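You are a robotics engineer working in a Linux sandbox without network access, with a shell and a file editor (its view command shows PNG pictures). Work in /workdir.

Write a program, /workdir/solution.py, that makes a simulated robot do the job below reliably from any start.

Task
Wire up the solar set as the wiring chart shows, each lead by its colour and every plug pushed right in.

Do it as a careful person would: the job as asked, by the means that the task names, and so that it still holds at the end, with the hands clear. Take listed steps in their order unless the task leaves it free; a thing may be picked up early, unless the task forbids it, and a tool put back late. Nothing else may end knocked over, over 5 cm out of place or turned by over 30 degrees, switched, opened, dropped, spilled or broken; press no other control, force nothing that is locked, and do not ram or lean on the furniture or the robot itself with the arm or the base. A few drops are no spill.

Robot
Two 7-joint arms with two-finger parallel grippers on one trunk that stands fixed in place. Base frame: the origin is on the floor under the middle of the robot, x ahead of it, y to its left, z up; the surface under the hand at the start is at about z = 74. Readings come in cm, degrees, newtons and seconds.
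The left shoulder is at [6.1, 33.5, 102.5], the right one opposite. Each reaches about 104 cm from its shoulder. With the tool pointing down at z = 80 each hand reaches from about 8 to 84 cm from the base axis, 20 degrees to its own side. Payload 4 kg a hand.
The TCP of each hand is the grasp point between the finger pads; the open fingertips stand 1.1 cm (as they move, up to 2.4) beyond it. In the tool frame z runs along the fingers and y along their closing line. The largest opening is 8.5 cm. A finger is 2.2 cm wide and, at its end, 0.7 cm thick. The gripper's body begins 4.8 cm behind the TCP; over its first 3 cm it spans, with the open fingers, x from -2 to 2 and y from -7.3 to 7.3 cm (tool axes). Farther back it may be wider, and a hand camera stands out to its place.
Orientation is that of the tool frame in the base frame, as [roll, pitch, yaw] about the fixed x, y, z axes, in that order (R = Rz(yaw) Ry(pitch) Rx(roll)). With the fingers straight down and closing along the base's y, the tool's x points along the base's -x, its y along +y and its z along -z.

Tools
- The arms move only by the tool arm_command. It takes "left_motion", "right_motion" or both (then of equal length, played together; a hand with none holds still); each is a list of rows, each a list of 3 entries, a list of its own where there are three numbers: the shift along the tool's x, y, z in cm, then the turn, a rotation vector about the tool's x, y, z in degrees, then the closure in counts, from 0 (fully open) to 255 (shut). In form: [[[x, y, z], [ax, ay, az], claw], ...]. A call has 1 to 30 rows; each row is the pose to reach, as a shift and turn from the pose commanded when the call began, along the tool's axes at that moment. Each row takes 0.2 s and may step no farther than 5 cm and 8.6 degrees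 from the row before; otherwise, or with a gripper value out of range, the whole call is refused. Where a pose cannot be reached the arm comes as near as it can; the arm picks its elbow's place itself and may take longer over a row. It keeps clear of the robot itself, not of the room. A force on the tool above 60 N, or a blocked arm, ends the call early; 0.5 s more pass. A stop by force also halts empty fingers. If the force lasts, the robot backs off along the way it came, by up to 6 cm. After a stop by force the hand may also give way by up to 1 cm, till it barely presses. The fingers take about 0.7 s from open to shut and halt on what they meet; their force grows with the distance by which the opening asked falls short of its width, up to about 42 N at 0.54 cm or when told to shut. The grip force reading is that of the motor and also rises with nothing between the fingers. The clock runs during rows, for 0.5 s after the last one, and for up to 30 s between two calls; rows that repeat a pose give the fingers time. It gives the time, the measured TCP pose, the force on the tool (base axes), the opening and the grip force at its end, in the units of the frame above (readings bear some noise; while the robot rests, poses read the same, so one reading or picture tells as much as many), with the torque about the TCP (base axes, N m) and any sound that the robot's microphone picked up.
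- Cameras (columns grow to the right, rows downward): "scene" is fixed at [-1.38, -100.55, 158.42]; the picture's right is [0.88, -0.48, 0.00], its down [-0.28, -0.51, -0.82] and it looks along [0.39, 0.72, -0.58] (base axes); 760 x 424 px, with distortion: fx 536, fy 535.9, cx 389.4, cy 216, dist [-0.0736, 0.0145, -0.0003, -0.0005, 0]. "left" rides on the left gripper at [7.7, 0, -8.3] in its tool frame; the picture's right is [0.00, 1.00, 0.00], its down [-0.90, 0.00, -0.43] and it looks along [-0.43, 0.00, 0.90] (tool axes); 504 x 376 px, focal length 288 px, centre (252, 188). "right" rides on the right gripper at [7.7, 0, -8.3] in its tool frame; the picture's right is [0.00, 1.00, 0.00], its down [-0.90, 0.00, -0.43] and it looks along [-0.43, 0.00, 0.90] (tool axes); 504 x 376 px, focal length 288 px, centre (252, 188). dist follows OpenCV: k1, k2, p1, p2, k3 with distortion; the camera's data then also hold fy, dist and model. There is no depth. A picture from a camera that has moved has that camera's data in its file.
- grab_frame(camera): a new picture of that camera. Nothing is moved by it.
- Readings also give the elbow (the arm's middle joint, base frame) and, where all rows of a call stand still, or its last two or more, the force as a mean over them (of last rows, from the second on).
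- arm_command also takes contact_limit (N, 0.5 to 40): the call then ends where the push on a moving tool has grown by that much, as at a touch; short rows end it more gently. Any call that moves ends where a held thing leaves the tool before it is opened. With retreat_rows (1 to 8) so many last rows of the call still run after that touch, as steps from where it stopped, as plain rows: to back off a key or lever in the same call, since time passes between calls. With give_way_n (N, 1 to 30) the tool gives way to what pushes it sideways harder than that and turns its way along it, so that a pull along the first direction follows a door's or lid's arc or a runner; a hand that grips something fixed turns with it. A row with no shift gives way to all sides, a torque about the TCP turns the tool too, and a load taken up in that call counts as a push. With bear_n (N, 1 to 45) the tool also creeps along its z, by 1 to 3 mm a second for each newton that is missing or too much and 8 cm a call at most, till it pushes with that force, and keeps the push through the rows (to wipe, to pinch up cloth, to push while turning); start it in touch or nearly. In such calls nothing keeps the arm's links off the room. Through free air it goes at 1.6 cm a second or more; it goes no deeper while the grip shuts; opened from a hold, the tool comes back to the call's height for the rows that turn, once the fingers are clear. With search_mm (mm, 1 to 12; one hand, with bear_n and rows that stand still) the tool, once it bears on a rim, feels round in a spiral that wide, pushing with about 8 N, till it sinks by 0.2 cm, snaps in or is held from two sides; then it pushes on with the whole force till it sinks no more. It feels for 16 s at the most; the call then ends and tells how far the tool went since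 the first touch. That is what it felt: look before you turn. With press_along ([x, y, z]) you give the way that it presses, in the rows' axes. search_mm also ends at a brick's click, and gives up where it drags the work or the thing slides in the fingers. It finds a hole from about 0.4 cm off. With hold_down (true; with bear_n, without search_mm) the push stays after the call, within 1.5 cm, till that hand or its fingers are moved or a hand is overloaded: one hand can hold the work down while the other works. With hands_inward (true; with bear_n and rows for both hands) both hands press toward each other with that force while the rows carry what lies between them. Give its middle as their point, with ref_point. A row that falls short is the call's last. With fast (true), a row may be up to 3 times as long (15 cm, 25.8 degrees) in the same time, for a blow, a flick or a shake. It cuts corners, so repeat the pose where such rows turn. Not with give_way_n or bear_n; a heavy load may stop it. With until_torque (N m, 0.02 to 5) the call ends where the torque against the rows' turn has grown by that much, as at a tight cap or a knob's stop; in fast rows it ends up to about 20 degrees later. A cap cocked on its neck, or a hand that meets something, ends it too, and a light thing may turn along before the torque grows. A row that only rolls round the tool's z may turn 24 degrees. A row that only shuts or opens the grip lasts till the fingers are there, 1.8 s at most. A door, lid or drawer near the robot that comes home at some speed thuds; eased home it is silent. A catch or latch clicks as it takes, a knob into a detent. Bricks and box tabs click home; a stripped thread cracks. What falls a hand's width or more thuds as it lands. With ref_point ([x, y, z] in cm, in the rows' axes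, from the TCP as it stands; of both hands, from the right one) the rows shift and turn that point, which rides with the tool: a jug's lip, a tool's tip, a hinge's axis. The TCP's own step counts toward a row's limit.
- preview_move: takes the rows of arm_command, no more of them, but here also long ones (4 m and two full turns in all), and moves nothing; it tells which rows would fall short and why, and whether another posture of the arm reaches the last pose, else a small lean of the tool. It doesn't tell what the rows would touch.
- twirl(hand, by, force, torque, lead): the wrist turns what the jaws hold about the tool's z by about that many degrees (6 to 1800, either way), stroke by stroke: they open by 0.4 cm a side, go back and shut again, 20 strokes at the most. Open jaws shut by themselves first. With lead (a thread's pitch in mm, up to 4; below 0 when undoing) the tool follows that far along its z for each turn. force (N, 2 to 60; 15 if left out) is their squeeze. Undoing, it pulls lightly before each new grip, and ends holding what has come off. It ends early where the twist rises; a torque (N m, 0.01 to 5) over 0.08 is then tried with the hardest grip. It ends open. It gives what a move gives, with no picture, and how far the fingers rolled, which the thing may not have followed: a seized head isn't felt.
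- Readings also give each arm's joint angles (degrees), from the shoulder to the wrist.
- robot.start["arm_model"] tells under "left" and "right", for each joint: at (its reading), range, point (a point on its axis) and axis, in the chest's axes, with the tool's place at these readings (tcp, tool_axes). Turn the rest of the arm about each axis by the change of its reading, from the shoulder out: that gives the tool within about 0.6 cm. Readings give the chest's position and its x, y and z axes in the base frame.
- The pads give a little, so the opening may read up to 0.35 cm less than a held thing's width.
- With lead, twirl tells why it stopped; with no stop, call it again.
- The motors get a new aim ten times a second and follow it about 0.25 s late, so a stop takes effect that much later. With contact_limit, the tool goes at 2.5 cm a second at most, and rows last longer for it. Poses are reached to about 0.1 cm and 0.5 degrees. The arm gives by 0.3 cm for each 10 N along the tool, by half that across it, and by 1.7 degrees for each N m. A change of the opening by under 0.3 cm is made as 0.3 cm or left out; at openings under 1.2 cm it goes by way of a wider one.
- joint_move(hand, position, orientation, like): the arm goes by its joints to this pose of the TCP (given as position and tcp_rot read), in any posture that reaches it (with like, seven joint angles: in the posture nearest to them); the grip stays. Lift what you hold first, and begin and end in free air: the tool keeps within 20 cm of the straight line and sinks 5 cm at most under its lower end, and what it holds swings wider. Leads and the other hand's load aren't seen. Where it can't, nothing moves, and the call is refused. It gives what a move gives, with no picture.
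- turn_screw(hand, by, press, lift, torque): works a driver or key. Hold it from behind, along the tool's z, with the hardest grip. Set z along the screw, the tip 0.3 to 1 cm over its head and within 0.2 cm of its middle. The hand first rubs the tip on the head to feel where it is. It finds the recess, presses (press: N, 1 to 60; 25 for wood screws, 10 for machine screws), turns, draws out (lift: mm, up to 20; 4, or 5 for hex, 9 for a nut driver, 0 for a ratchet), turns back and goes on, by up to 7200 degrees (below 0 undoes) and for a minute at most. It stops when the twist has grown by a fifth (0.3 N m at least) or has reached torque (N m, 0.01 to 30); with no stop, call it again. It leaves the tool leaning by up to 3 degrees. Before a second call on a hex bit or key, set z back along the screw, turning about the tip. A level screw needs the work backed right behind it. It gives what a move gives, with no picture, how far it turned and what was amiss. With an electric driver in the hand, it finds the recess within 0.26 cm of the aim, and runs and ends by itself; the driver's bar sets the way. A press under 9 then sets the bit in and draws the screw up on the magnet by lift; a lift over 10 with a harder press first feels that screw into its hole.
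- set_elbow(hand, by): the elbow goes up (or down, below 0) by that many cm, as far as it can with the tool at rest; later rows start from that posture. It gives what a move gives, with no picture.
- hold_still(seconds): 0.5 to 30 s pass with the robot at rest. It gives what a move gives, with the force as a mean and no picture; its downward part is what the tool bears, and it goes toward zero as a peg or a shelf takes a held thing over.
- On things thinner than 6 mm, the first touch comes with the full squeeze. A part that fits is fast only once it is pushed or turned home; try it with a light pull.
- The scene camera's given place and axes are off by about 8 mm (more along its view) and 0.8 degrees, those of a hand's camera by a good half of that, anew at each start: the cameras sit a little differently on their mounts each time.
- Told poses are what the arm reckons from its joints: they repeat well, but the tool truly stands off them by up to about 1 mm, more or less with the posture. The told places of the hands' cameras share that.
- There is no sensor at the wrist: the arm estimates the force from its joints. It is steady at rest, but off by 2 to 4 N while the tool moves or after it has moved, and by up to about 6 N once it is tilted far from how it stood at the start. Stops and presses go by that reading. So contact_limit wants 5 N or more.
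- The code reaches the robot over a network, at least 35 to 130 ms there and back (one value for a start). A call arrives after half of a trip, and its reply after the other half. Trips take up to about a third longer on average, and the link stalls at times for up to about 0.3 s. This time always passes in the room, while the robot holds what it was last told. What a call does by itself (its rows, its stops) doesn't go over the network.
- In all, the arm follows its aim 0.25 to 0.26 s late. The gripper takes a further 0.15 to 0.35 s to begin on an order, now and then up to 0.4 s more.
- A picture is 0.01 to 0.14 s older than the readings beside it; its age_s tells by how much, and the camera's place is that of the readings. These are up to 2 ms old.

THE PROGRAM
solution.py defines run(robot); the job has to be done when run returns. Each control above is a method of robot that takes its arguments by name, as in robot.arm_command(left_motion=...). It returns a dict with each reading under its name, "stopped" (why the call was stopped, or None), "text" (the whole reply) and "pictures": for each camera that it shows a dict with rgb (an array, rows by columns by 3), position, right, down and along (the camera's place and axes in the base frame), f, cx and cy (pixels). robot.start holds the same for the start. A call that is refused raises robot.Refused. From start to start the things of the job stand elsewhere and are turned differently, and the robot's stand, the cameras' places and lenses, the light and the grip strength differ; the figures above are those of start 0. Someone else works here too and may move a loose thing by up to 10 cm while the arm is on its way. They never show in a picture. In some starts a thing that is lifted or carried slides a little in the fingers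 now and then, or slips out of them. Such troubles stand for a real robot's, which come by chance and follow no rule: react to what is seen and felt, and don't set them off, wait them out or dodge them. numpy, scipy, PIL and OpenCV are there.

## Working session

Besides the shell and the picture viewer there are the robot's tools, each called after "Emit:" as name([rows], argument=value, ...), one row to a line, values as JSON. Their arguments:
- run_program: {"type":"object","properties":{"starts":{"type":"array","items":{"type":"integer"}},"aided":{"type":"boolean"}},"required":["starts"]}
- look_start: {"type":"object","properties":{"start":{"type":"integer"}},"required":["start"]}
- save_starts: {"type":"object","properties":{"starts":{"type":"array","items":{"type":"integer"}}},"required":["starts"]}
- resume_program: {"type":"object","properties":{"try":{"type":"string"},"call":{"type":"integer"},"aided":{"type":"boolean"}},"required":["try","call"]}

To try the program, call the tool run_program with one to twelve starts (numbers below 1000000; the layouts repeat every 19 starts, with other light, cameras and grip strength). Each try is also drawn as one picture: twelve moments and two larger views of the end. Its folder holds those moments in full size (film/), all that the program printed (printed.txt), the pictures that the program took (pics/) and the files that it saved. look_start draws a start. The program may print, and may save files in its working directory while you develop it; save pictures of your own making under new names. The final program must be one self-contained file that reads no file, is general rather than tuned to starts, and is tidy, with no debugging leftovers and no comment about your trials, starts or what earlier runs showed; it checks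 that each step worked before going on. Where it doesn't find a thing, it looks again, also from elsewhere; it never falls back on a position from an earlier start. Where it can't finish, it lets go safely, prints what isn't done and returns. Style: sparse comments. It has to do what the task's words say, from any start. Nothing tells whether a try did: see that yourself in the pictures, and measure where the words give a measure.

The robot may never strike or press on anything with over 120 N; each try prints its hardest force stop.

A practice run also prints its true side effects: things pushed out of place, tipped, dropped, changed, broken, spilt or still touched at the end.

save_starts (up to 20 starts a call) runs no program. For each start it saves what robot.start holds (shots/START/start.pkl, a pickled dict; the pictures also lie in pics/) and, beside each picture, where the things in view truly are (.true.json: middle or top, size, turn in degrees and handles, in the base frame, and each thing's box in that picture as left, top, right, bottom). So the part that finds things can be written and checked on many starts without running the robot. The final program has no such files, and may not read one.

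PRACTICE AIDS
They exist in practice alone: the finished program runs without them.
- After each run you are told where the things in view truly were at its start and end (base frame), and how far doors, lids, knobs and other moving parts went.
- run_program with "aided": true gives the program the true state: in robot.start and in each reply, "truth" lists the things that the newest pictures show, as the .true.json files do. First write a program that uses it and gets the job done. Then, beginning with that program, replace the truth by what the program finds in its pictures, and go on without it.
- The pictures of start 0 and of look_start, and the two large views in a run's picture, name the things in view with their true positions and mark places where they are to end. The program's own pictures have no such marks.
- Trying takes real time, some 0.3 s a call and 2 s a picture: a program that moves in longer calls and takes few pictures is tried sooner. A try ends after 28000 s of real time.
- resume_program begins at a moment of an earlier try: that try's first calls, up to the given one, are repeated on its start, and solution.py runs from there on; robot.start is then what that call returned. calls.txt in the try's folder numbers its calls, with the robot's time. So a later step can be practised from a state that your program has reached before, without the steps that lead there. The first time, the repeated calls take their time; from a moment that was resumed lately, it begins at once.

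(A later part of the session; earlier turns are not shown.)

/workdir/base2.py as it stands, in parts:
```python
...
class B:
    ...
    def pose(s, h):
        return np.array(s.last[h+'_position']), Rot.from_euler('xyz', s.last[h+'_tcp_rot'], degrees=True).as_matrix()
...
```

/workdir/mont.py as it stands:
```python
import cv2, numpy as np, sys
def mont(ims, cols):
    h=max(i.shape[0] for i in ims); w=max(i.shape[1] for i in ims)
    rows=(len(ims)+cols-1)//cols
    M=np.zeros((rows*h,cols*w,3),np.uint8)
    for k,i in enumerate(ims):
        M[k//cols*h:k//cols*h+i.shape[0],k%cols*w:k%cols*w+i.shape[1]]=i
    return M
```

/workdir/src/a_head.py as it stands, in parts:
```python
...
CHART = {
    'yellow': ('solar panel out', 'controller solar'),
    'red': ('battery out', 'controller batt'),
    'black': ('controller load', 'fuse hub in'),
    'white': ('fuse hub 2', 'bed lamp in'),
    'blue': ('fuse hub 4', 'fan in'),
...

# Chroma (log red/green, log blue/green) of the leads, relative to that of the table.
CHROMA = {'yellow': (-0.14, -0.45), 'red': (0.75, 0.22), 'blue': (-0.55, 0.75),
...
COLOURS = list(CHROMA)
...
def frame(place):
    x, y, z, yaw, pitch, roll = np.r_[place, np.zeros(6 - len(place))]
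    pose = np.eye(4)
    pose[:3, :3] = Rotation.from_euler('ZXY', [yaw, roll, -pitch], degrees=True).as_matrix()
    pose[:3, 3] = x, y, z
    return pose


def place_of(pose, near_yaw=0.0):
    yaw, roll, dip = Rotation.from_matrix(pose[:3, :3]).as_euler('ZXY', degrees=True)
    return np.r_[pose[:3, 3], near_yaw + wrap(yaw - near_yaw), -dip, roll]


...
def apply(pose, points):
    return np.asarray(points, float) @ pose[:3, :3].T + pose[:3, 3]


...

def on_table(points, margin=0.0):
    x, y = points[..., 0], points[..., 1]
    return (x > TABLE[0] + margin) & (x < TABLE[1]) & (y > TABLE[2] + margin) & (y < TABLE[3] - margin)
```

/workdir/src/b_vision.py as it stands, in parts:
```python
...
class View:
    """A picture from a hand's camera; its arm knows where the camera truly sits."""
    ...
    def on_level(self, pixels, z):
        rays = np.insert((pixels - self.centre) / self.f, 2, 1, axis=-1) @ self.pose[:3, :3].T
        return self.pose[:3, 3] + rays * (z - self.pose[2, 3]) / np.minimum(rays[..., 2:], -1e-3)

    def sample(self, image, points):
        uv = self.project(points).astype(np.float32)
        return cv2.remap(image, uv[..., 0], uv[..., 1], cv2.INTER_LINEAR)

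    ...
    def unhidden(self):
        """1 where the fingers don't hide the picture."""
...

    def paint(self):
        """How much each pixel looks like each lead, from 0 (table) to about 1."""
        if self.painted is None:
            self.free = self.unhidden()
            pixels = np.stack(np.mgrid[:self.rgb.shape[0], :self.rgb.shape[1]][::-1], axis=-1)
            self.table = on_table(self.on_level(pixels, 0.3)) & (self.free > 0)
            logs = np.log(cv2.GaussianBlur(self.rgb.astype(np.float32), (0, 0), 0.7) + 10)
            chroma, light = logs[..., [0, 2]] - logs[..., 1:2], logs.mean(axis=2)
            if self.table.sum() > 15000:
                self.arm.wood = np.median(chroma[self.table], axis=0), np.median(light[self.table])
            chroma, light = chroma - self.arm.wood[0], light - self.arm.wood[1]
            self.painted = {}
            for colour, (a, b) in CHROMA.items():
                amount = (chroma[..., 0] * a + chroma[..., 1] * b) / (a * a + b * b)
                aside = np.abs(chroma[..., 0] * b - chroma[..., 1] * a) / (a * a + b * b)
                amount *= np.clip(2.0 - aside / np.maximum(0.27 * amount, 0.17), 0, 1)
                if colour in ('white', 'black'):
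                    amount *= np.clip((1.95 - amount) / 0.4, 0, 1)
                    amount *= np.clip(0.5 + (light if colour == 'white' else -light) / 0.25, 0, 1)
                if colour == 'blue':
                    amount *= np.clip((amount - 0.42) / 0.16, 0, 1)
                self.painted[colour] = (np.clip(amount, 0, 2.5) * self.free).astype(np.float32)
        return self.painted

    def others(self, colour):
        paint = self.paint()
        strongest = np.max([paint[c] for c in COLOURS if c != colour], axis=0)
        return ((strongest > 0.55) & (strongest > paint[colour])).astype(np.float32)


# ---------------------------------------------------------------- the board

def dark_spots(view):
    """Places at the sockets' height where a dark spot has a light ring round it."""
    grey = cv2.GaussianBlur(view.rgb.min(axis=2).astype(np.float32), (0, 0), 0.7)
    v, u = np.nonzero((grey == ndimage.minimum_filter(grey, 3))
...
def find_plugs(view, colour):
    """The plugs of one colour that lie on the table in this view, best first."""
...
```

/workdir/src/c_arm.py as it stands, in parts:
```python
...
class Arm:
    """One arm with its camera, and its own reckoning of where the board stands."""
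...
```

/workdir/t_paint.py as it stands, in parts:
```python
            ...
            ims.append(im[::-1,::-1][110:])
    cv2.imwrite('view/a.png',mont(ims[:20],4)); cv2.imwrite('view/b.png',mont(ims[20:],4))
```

View /workdir/view/a.png

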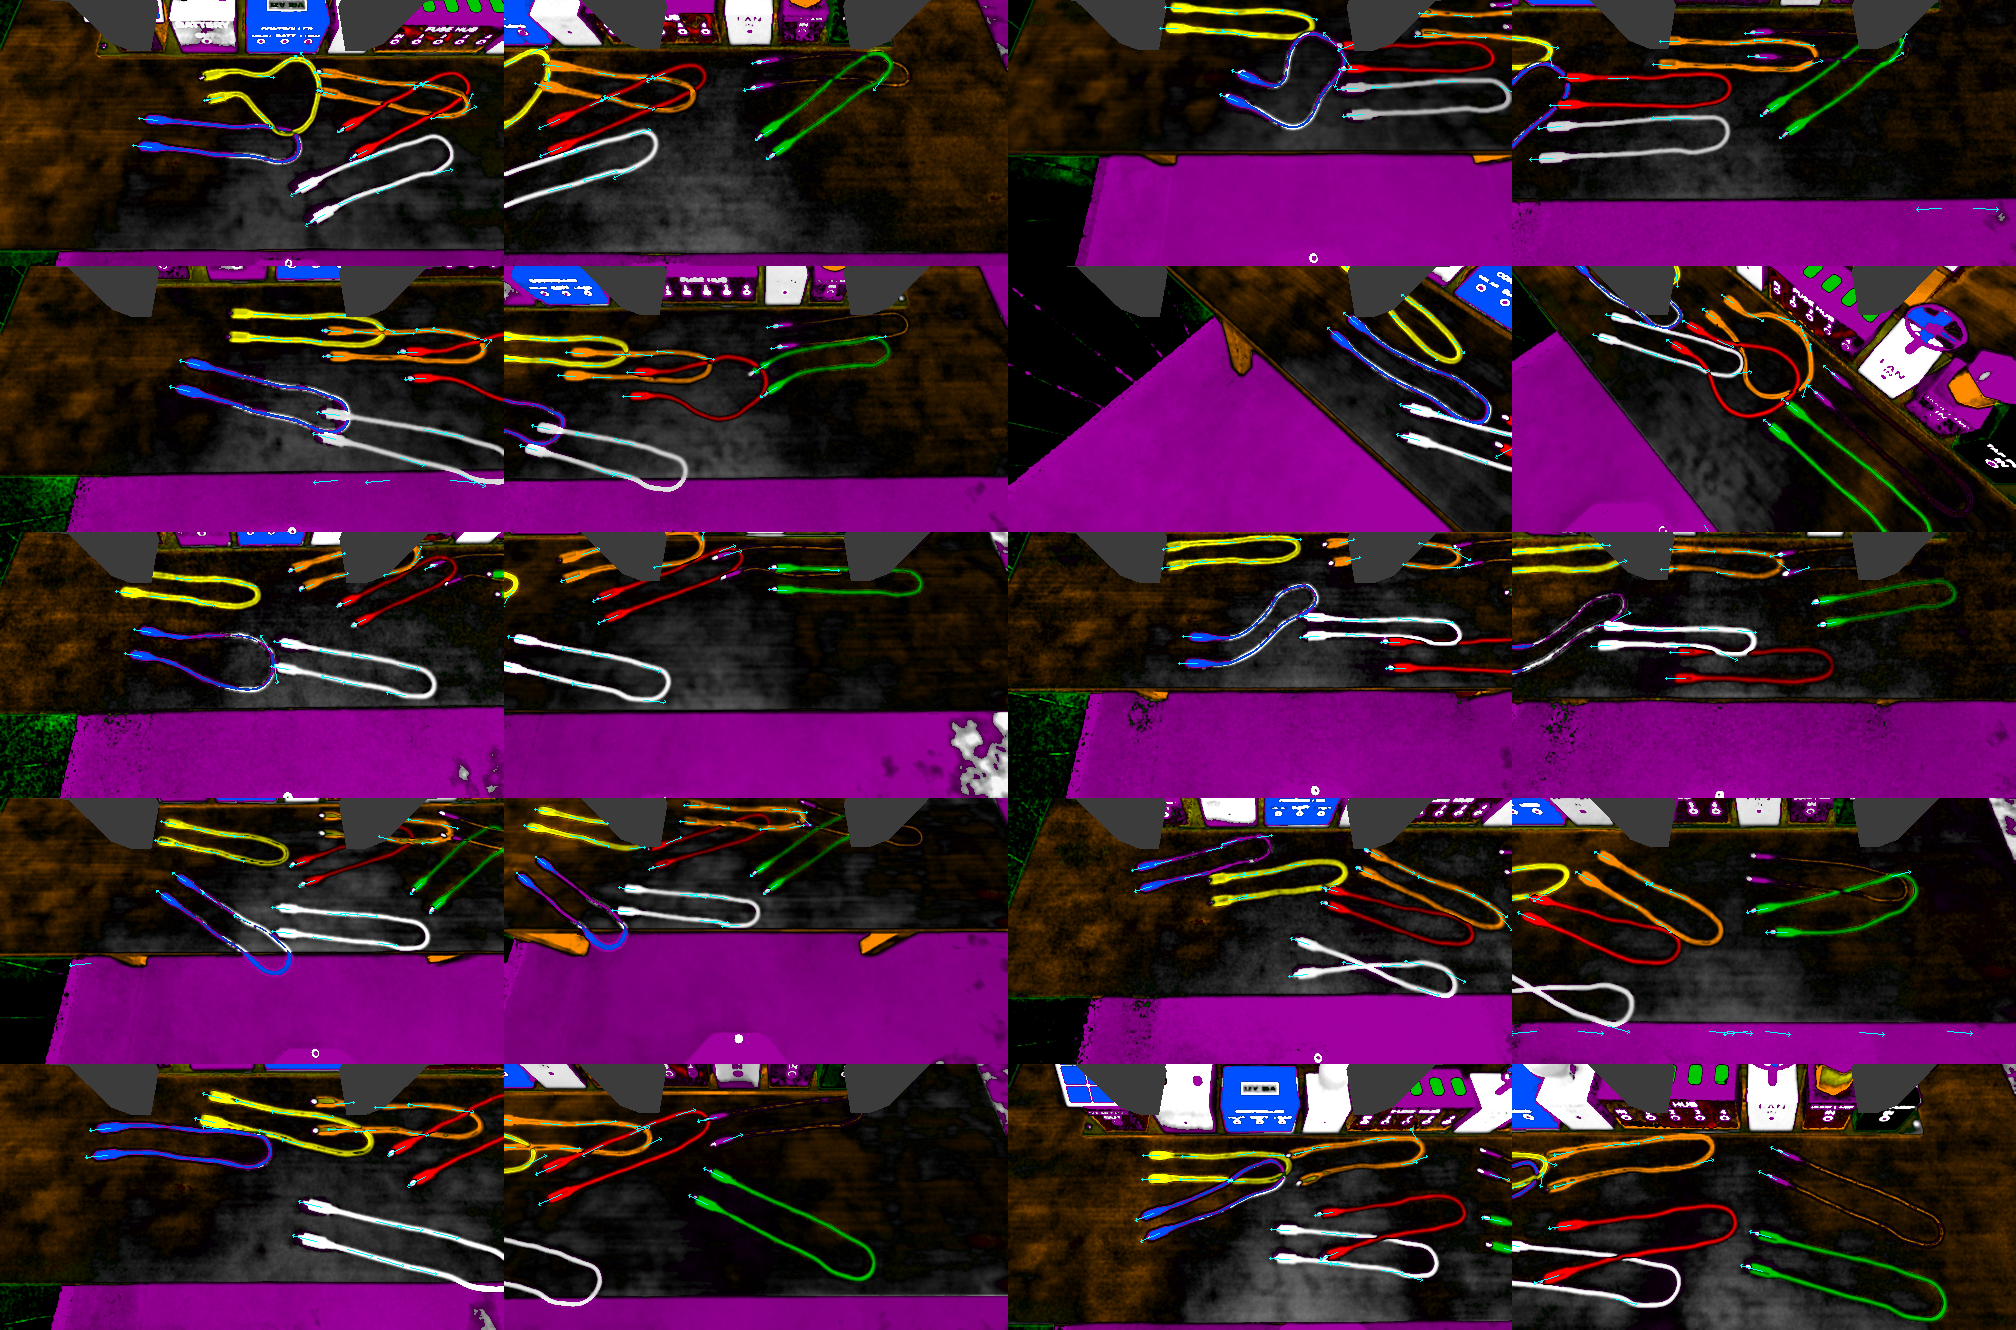

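```bash
cd /workdir && python3 -c "
import pickle,cv2,numpy as np
from mont import mont
ims=[]
for k in [0,1,2,4,6,8,9,11,13,15,16,18]:
    s=pickle.load(open(f'shots/{k}/start.pkl','rb'))
    im=s['pictures']['right']['rgb'][::-1,::-1,::-1][110:290,0:330]
    ims.append(cv2.resize(im,None,fx=2,fy=2,interpolation=cv2.INTER_NEAREST))
cv2.imwrite('view/a.png',mont(ims,3))
L=pickle.load(open('runs/002_start0/log.pkl','rb'))
cv2.imwrite('view/b.png',mont([l[2]['rgb'][::-1,::-1,::-1] for l in L[:12]],4))
"
```

```text
(no output)
```

View /workdir/view/a.png

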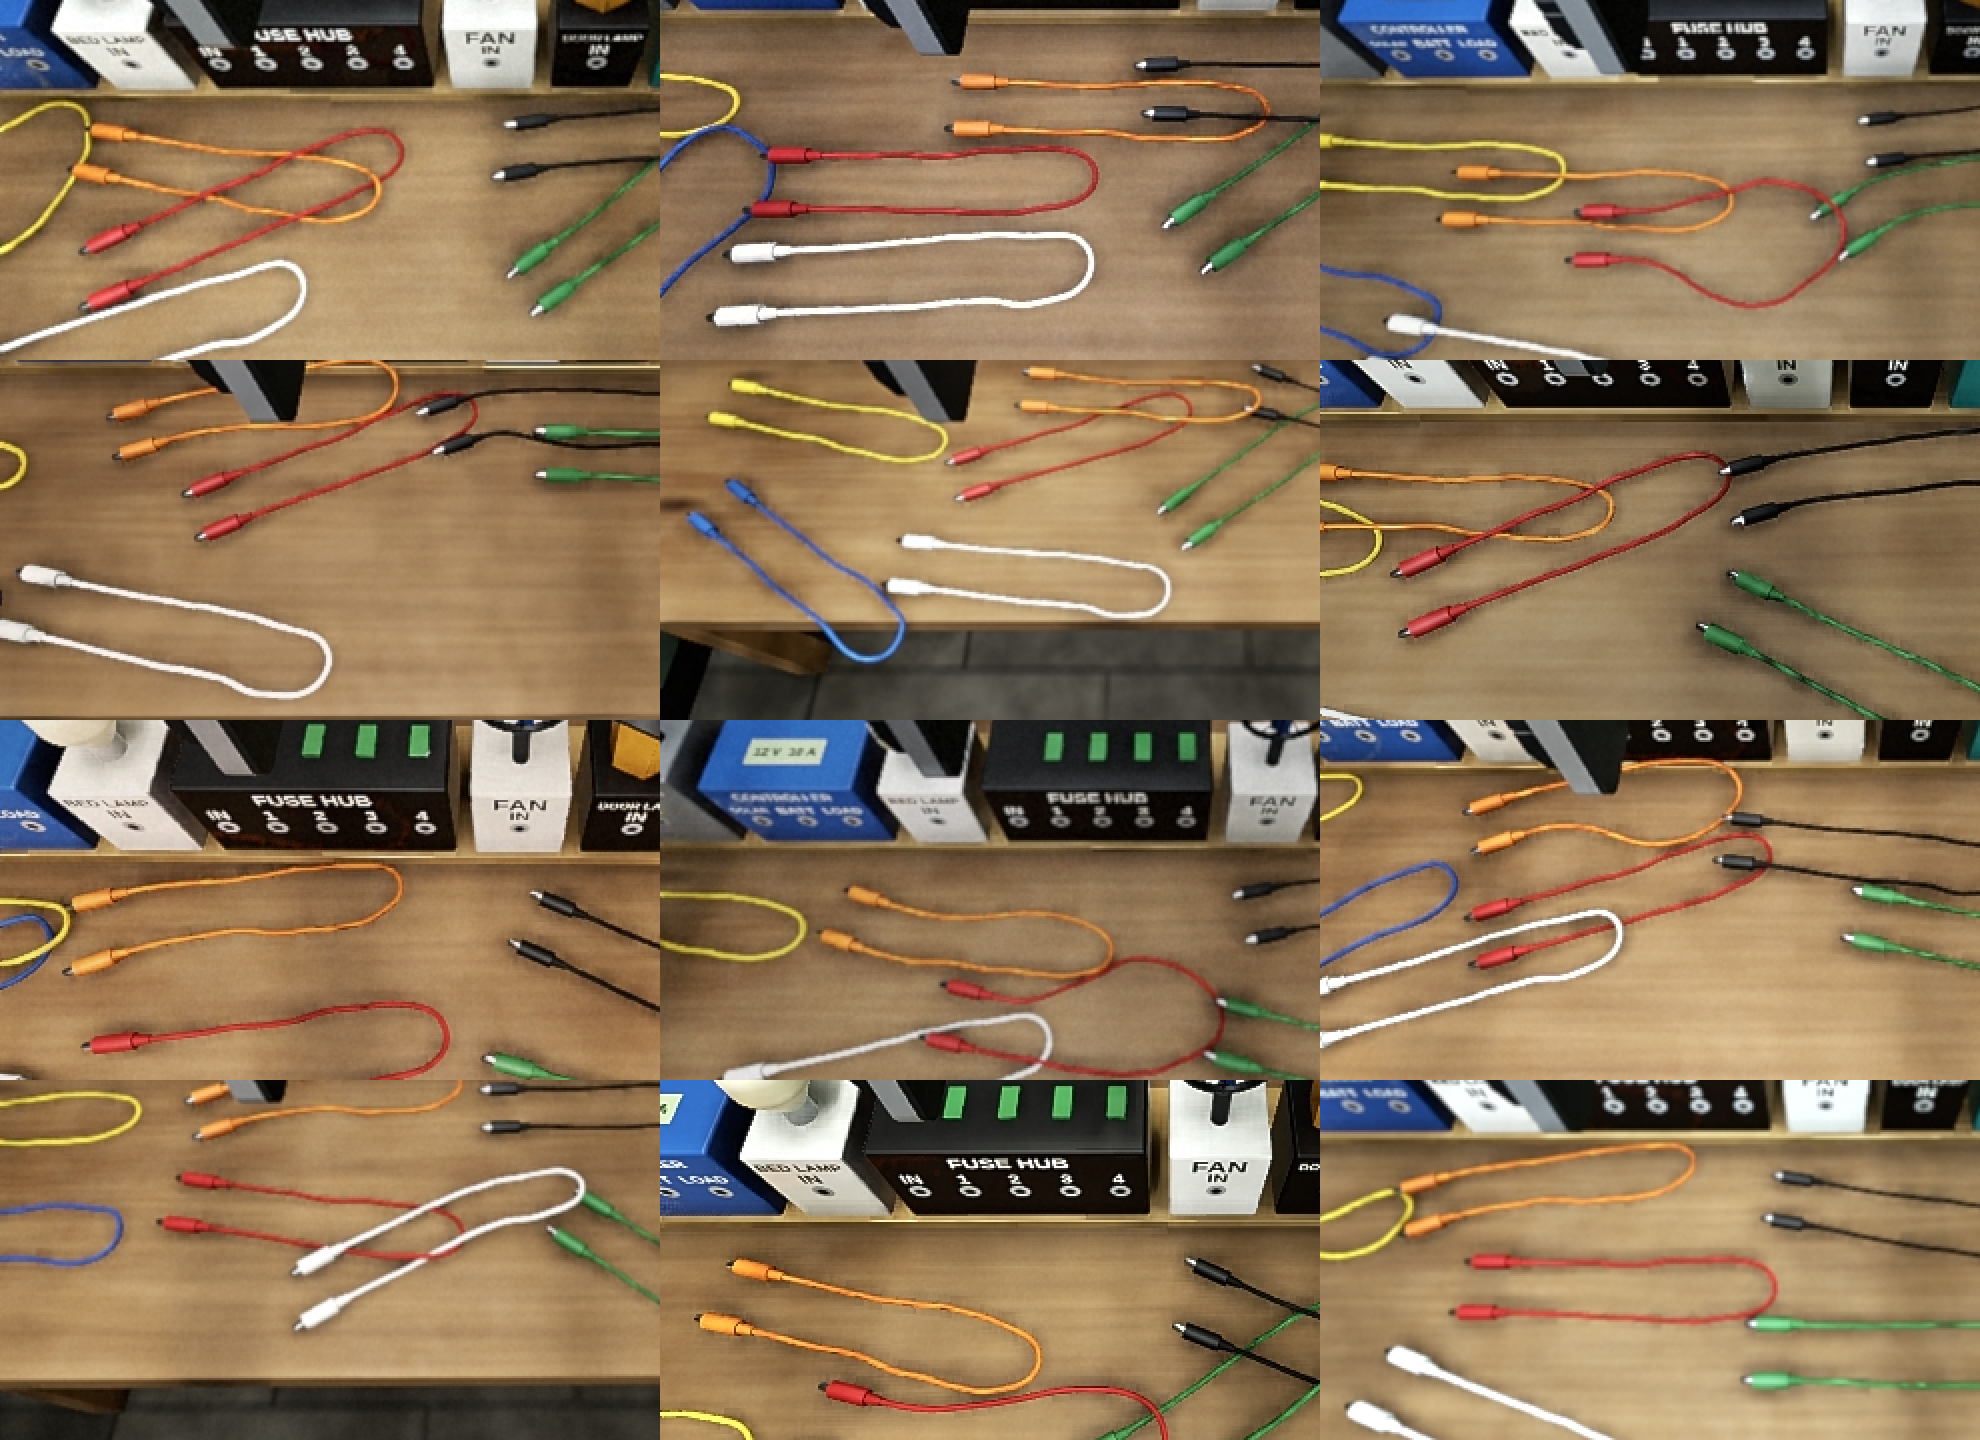

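View /workdir/view/b.png

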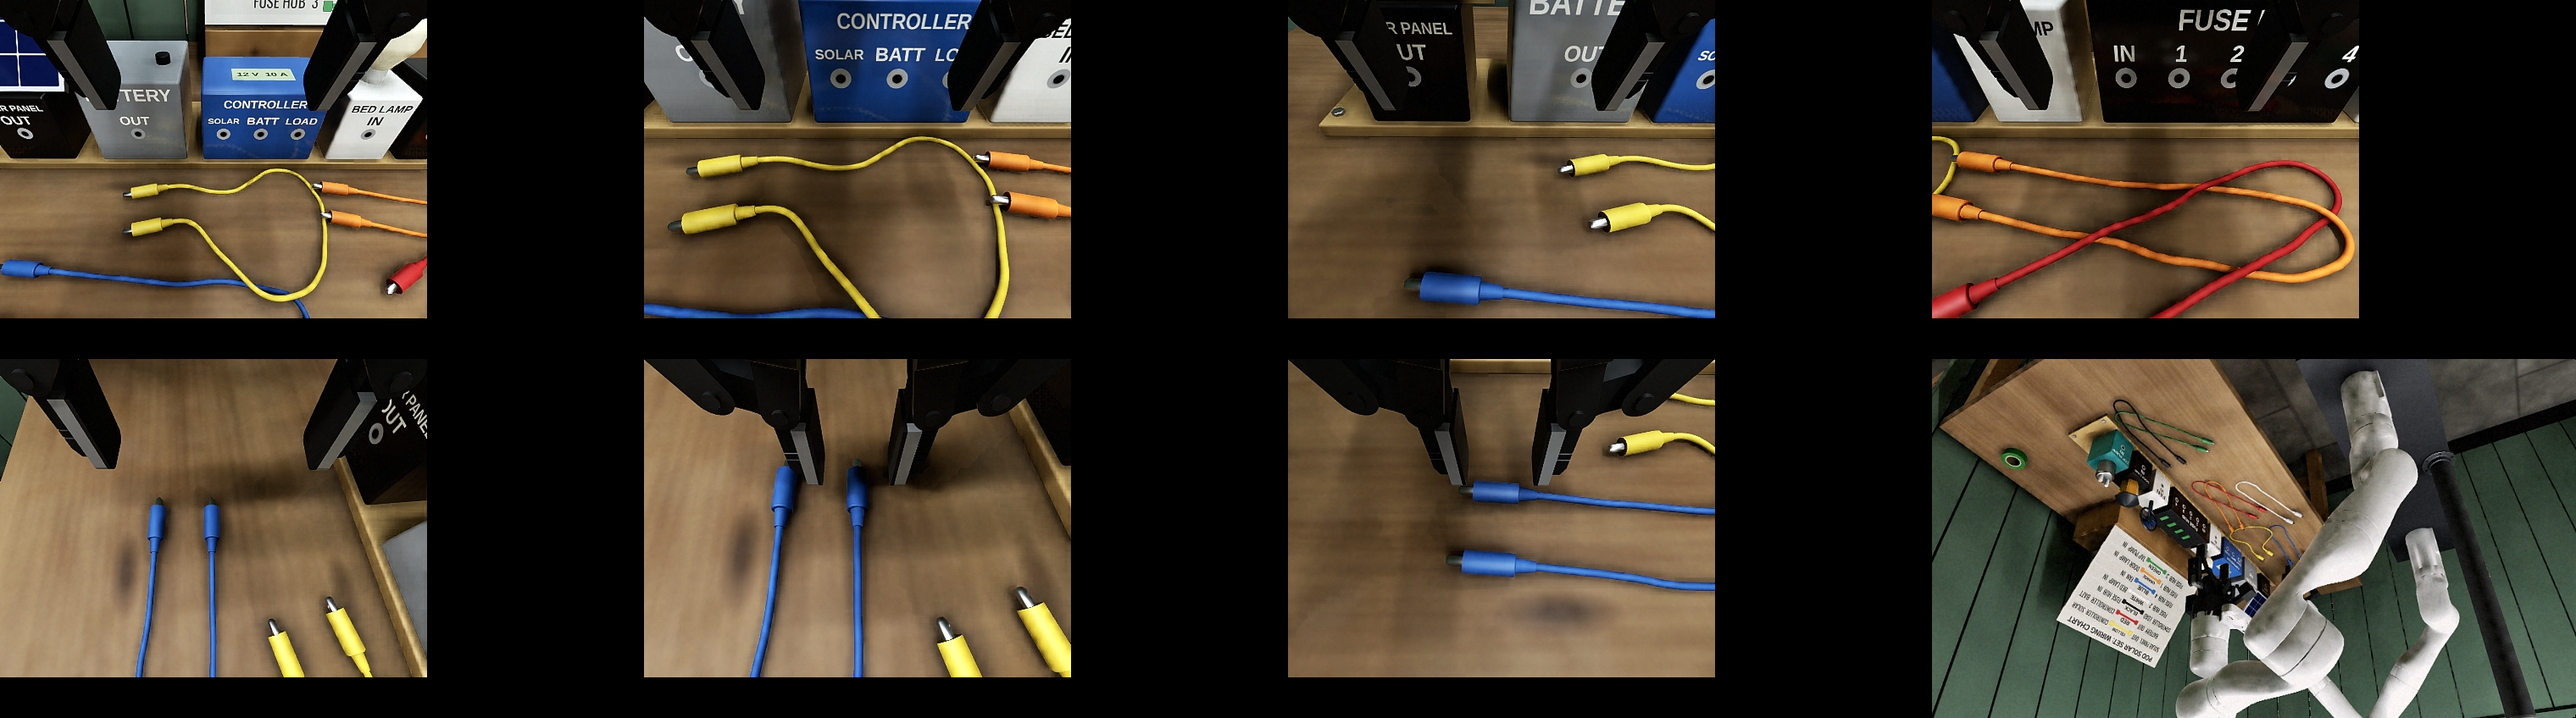

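```bash
cd /workdir && cat > t_lin.py <<'EOF'
import pickle,sys,time,json
exec(open('src/a_head.py').read()+open('src/b_vision.py').read()+open('src/c_arm.py').read())
class O: pass
co=pickle.load(open('coarse.pkl','rb'))
np.set_printoptions(precision=2,suppress=True,linewidth=200)
res={c:[] for c in COLOURS}; tab=[]
for k in range(19):
    s=pickle.load(open(f'shots/{k}/start.pkl','rb')); (_,yaw,org),_=co[k]
    cell=O(); cell.robot=O(); cell.robot.start=s; cell.reply=s
    for c in ['left','right']:
        a=Arm(cell,c); a.board=frame([*org,74,yaw]); v=View(a,s['pictures'][c]); a.wood=(np.array([.23,-.3]),4.8)
        P=v.paint()
        rgb=cv2.GaussianBlur(v.rgb,(0,0),.6)
        filled=np.where(v.table[...,None],rgb,np.median(rgb[v.table],axis=0)).astype(np.uint8)
        wood=cv2.medianBlur(filled,35)
        q=((rgb+10.)/(wood+10.)).astype(np.float32)
        for col in COLOURS:
            pl=[(p,o) for p,o in find_plugs(v,col) if abs(place_of(p)[3]-90)<50 and p[0,3]>-27]
            tr=[apply(np.linalg.inv(a.board),x['centre']) for cc in ['left','right','scene'] for x in json.load(open(f'shots/{k}/pics/000_{cc}.true.json'))['things'] if x['name']==col+' plug']
            for p,o in pl[:2]:
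                if tr and min(np.linalg.norm(t[:2]-p[:2,3]) for t in tr)>2: continue
                pts=apply(p,np.c_[np.mgrid[-.8:.81:.2,-.2:.21:.2].reshape(2,-1).T,np.zeros(27)])[None]
                res[col].append(np.median(v.sample(q,pts)[0],axis=0))
for col,r in res.items():
    r=np.array(r); ab=r[:,[0,2]]-r[:,1:2]
    print(col,len(r),'q',np.median(r,0),'R',np.percentile(r[:,0],[5,50,95]),'ab',np.median(ab,0),'mag',np.percentile(np.hypot(*ab.T),[5,25,50,95]),'ang',np.percentile(np.degrees(np.arctan2(ab[:,1],ab[:,0])),[5,25,50,75,95]).round())
EOF
python3 t_lin.py
```

```text
yellow 18 q [1.94 2.28 1.41] R [1.49 1.94 2.22] ab [-0.37 -0.84] mag [0.7  0.76 0.9  1.16] ang [-122. -120. -112. -108. -105.]
red 72 q [1.34 0.64 0.86] R [1.21 1.34 1.5 ] ab [0.7  0.23] mag [0.6  0.67 0.74 0.84] ang [13. 16. 18. 21. 29.]
blue 40 q [0.63 1.24 2.62] R [0.5  0.63 0.82] ab [-0.59  1.43] mag [1.27 1.41 1.54 1.8 ] ang [110. 112. 113. 114. 117.]
orange 73 q [1.31 1.21 0.91] R [1.05 1.31 1.79] ab [ 0.16 -0.27] mag [0.23 0.27 0.32 0.54] ang [-73. -67. -61. -54. -44.]
green 42 q [0.69 1.34 1.23] R [0.56 0.69 0.79] ab [-0.67 -0.14] mag [0.51 0.63 0.69 0.79] ang [-176. -172. -169. -166. -164.]
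white 61 q [1.52 1.85 2.43] R [1.29 1.52 1.79] ab [-0.32  0.57] mag [0.38 0.55 0.65 0.9 ] ang [114. 116. 120. 123. 133.]
black 32 q [0.44 0.54 0.76] R [0.28 0.44 0.54] ab [-0.1  0.2] mag [0.16 0.19 0.22 0.32] ang [113. 115. 116. 117. 122.]
```

```bash
cd /workdir && python3 - <<'EOF'
import re
s=open('src/a_head.py').read()
a=s.index("# Chroma (log"); b=s.index("TCP = ")
s=s[:a]+'''# Chroma (red less green, blue less green) of the leads, in units of the table's own colour.
CHROMA = {'yellow': (-0.34, -0.8), 'red': (0.7, 0.22), 'blue': (-0.55, 1.3), 'orange': (0.33, -0.42),
          'green': (-0.66, -0.16), 'white': (-0.32, 0.57)}

'''+s[b:]
s=s.replace("def on_table(","def ramp(value, zero, one):\n    return np.clip((value - zero) / (one - zero), 0, 1)\n\n\ndef on_table(")
open('src/a_head.py','w').write(s)
s=open('src/b_vision.py').read()
a=s.index("    def paint(self):"); b=s.index("# ---------------------------------------------------------------- the board")
s=s[:a]+'''    def paint(self):
        """How much of each pixel each lead covers, from 0 to about 1."""
        if self.painted is None:
            self.free = self.unhidden()
            pixels = np.stack(np.mgrid[:self.rgb.shape[0], :self.rgb.shape[1]][::-1], axis=-1)
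            self.table = on_table(self.on_level(pixels, 0.3)) & (self.free > 0)
            rgb = cv2.GaussianBlur(self.rgb, (0, 0), 0.6)
            if self.table.sum() > 15000:
                self.arm.wood = np.median(rgb[self.table], axis=0)
            wood = np.where(self.table[..., None], rgb, self.arm.wood).astype(np.uint8)
            wood = cv2.medianBlur(wood, min(int(4.5 * self.f / self.pose[2, 3]), 120) | 1)
            red, green, blue = np.moveaxis((rgb + 10.0) / (wood + 10.0), -1, 0)
            paint = {}
            for colour, (a, b) in CHROMA.items():
                amount = ((red - green) * a + (blue - green) * b) / (a * a + b * b)
                aside = np.abs((red - green) * b - (blue - green) * a) / (a * a + b * b)
                paint[colour] = np.maximum(amount, 0) * ramp(aside / np.maximum(amount, 0.3), 0.75, 0.4)
            paint['blue'] *= ramp(blue / red, 1.2, 1.6) * ramp(red, 1.2, 0.95)
            paint['white'] = np.minimum(paint['white'], (red - 0.7) / 0.55) * ramp(blue / red, 2.6, 2.1)
            paint['white'] *= ramp(red, 0.85, 1.1)
            for colour in ('yellow', 'orange'):
                paint[colour] *= ramp(red, 0.7, 1.1)
            paint['black'] = ramp(1.5 * blue - 2.5 * red, -0.7, -0.2) * ramp(red, 0.85, 0.65)
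            paint['black'] *= ramp(np.maximum(paint['blue'], paint['green']), 0.4, 0.25) * ramp(green, 1, 0.8)
            self.painted = {colour: (np.clip(amount, 0, 1.5) * self.free).astype(np.float32)
                            for colour, amount in paint.items()}
        return self.painted

    def others(self, colour):
        paint = self.paint()
        strongest = np.max([paint[c] for c in CHART if c != colour], axis=0)
        return ((strongest > 0.5) & (strongest > paint[colour])).astype(np.float32)


'''+s[b:]
open('src/b_vision.py','w').write(s)
s=open('t_paint.py').read()
s=s.replace("from mont import mont","from mont import mont\nCOLOURS=list(CHART)").replace("a.wood=(np.array([.23,-.3]),4.8)","a.wood=np.array([148,114,81])")
s=s.replace("cv2.imwrite('view/a.png',mont(ims[:20],4)); cv2.imwrite('view/b.png',mont(ims[20:],4))","cv2.imwrite('view/a.png',mont(ims[:20],4)); cv2.imwrite('view/b.png',mont(ims[20:],4))")
open('t_paint.py','w').write(s)
EOF
python3 t_paint.py | cut -c1-200 | head -24
```

```text
0 left yel0.79 yel0.76 red0.84 red0.82 whi0.80 whi0.78 blu0.84 blu0.83 ora0.74 ora0.71 0.2
0 right red0.88 red0.86 bla0.77 bla0.74 bla0.73 bla0.69!!! bla0.64 ora0.84 ora0.82 gre0.81 gre0.80 0.2
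1 left yel0.85 yel0.84 yel0.59!!! red0.85 red0.78 bla0.77!!! bla0.76!!! whi0.82 whi0.79 blu0.86 blu0.85 0.3
1 right red0.84 red0.82 bla0.75 bla0.72 bla0.67 bla0.62 bla0.60!!! whi0.81 whi0.81 ora0.75 ora0.73 gre0.80 gre0.79 0.3
2 left yel0.80 yel0.79 red0.81 red0.80 bla0.72!!! bla0.67!!! bla0.64!!! bla0.62!!! bla0.62 bla0.62 bla0.62 whi0.76 whi0.68!!! blu0.87 blu0.84 ora0.77 ora0.77 0.3
2 right yel0.75 yel0.66 red0.85 red0.84 bla0.75 bla0.61 whi0.81 whi0.67 ora0.80 ora0.80 gre0.81 gre0.61 0.2
3 left whi0.81 whi0.81 blu0.84 blu0.82 0.1
3 right red0.83 red0.82 bla0.71 bla0.70!!! bla0.70 whi0.75 whi0.75 blu0.82 ora0.80 ora0.79 gre0.82 gre0.80 0.2
4 left yel0.85 yel0.63 yel0.62!!! yel0.61 yel0.61!!! yel0.59!!! red0.82 red0.82 bla0.66 bla0.64 whi0.80 whi0.80 blu0.87 blu0.87 blu0.62!!! ora0.80 ora0.80 gre0.80!!! 0.3
4 right red0.84 red0.82 bla0.69 bla0.69 whi0.82 whi0.81 ora0.78 ora0.68!!! gre0.83 gre0.80 gre0.58!!! 0.2
5 left yel0.80 yel0.76 red0.82 red0.81 bla0.76 bla0.72 whi0.78 whi0.76 blu0.85 blu0.84 ora0.81 ora0.74 0.2
5 right yel0.72 red0.85 red0.79 bla0.62 bla0.60 whi0.84 whi0.82 whi0.58!!! gre0.82 gre0.81 0.2
6 left yel0.84 yel0.83 red0.83 red0.82 bla0.69!!! bla0.67 bla0.67 bla0.66 bla0.61!!! bla0.60!!! whi0.77 whi0.75 blu0.83 blu0.82 gre0.74 gre0.74 0.3
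6 right yel0.84 yel0.82 red0.82 red0.67!!! bla0.66 bla0.66 whi0.81 whi0.79 blu0.81 blu0.81 gre0.78 gre0.78 0.2
7 left yel0.80 yel0.78 red0.80 red0.77 bla0.70 whi0.79 whi0.78 blu0.83 blu0.82 ora0.80 ora0.78 0.2
7 right red0.81 red0.77 bla0.67 bla0.62!!! bla0.62!!! bla0.61!!! bla0.60 bla0.59 bla0.59!!! ora0.82 ora0.81 gre0.81 gre0.80 0.3
8 left yel0.87 yel0.87 red0.84 red0.83 whi0.82 whi0.82 blu0.88 blu0.87 0.2
8 right red0.87 red0.83 bla0.73 bla0.73 bla0.62 bla0.61!!! ora0.73 gre0.83 gre0.82 0.2
9 left yel0.85 yel0.84 red0.84 red0.82 bla0.66 bla0.62 whi0.79 whi0.78 blu0.78 blu0.73 ora0.74 gre0.76!!! gre0.76 0.2
9 right red0.87 red0.85 bla0.73 bla0.66 whi0.68 gre0.81 gre0.81 0.2
10 left yel0.85 yel0.84 red0.81 red0.81 whi0.78 blu0.84 blu0.84 ora0.80 ora0.80 0.2
10 right red0.85 red0.82 bla0.74 bla0.71 ora0.81 ora0.81 gre0.79 gre0.78 0.2
11 left yel0.82 yel0.81 red0.84 red0.82 whi0.79 blu0.84 blu0.81 0.2
11 right yel0.65 red0.84 red0.83 bla0.72 bla0.70 bla0.67!!! bla0.66!!! bla0.66 bla0.66!!! bla0.66!!! bla0.66!!! whi0.81 whi0.80 ora0.86 ora0.81 gre0.80 gre0.76 0.3
```

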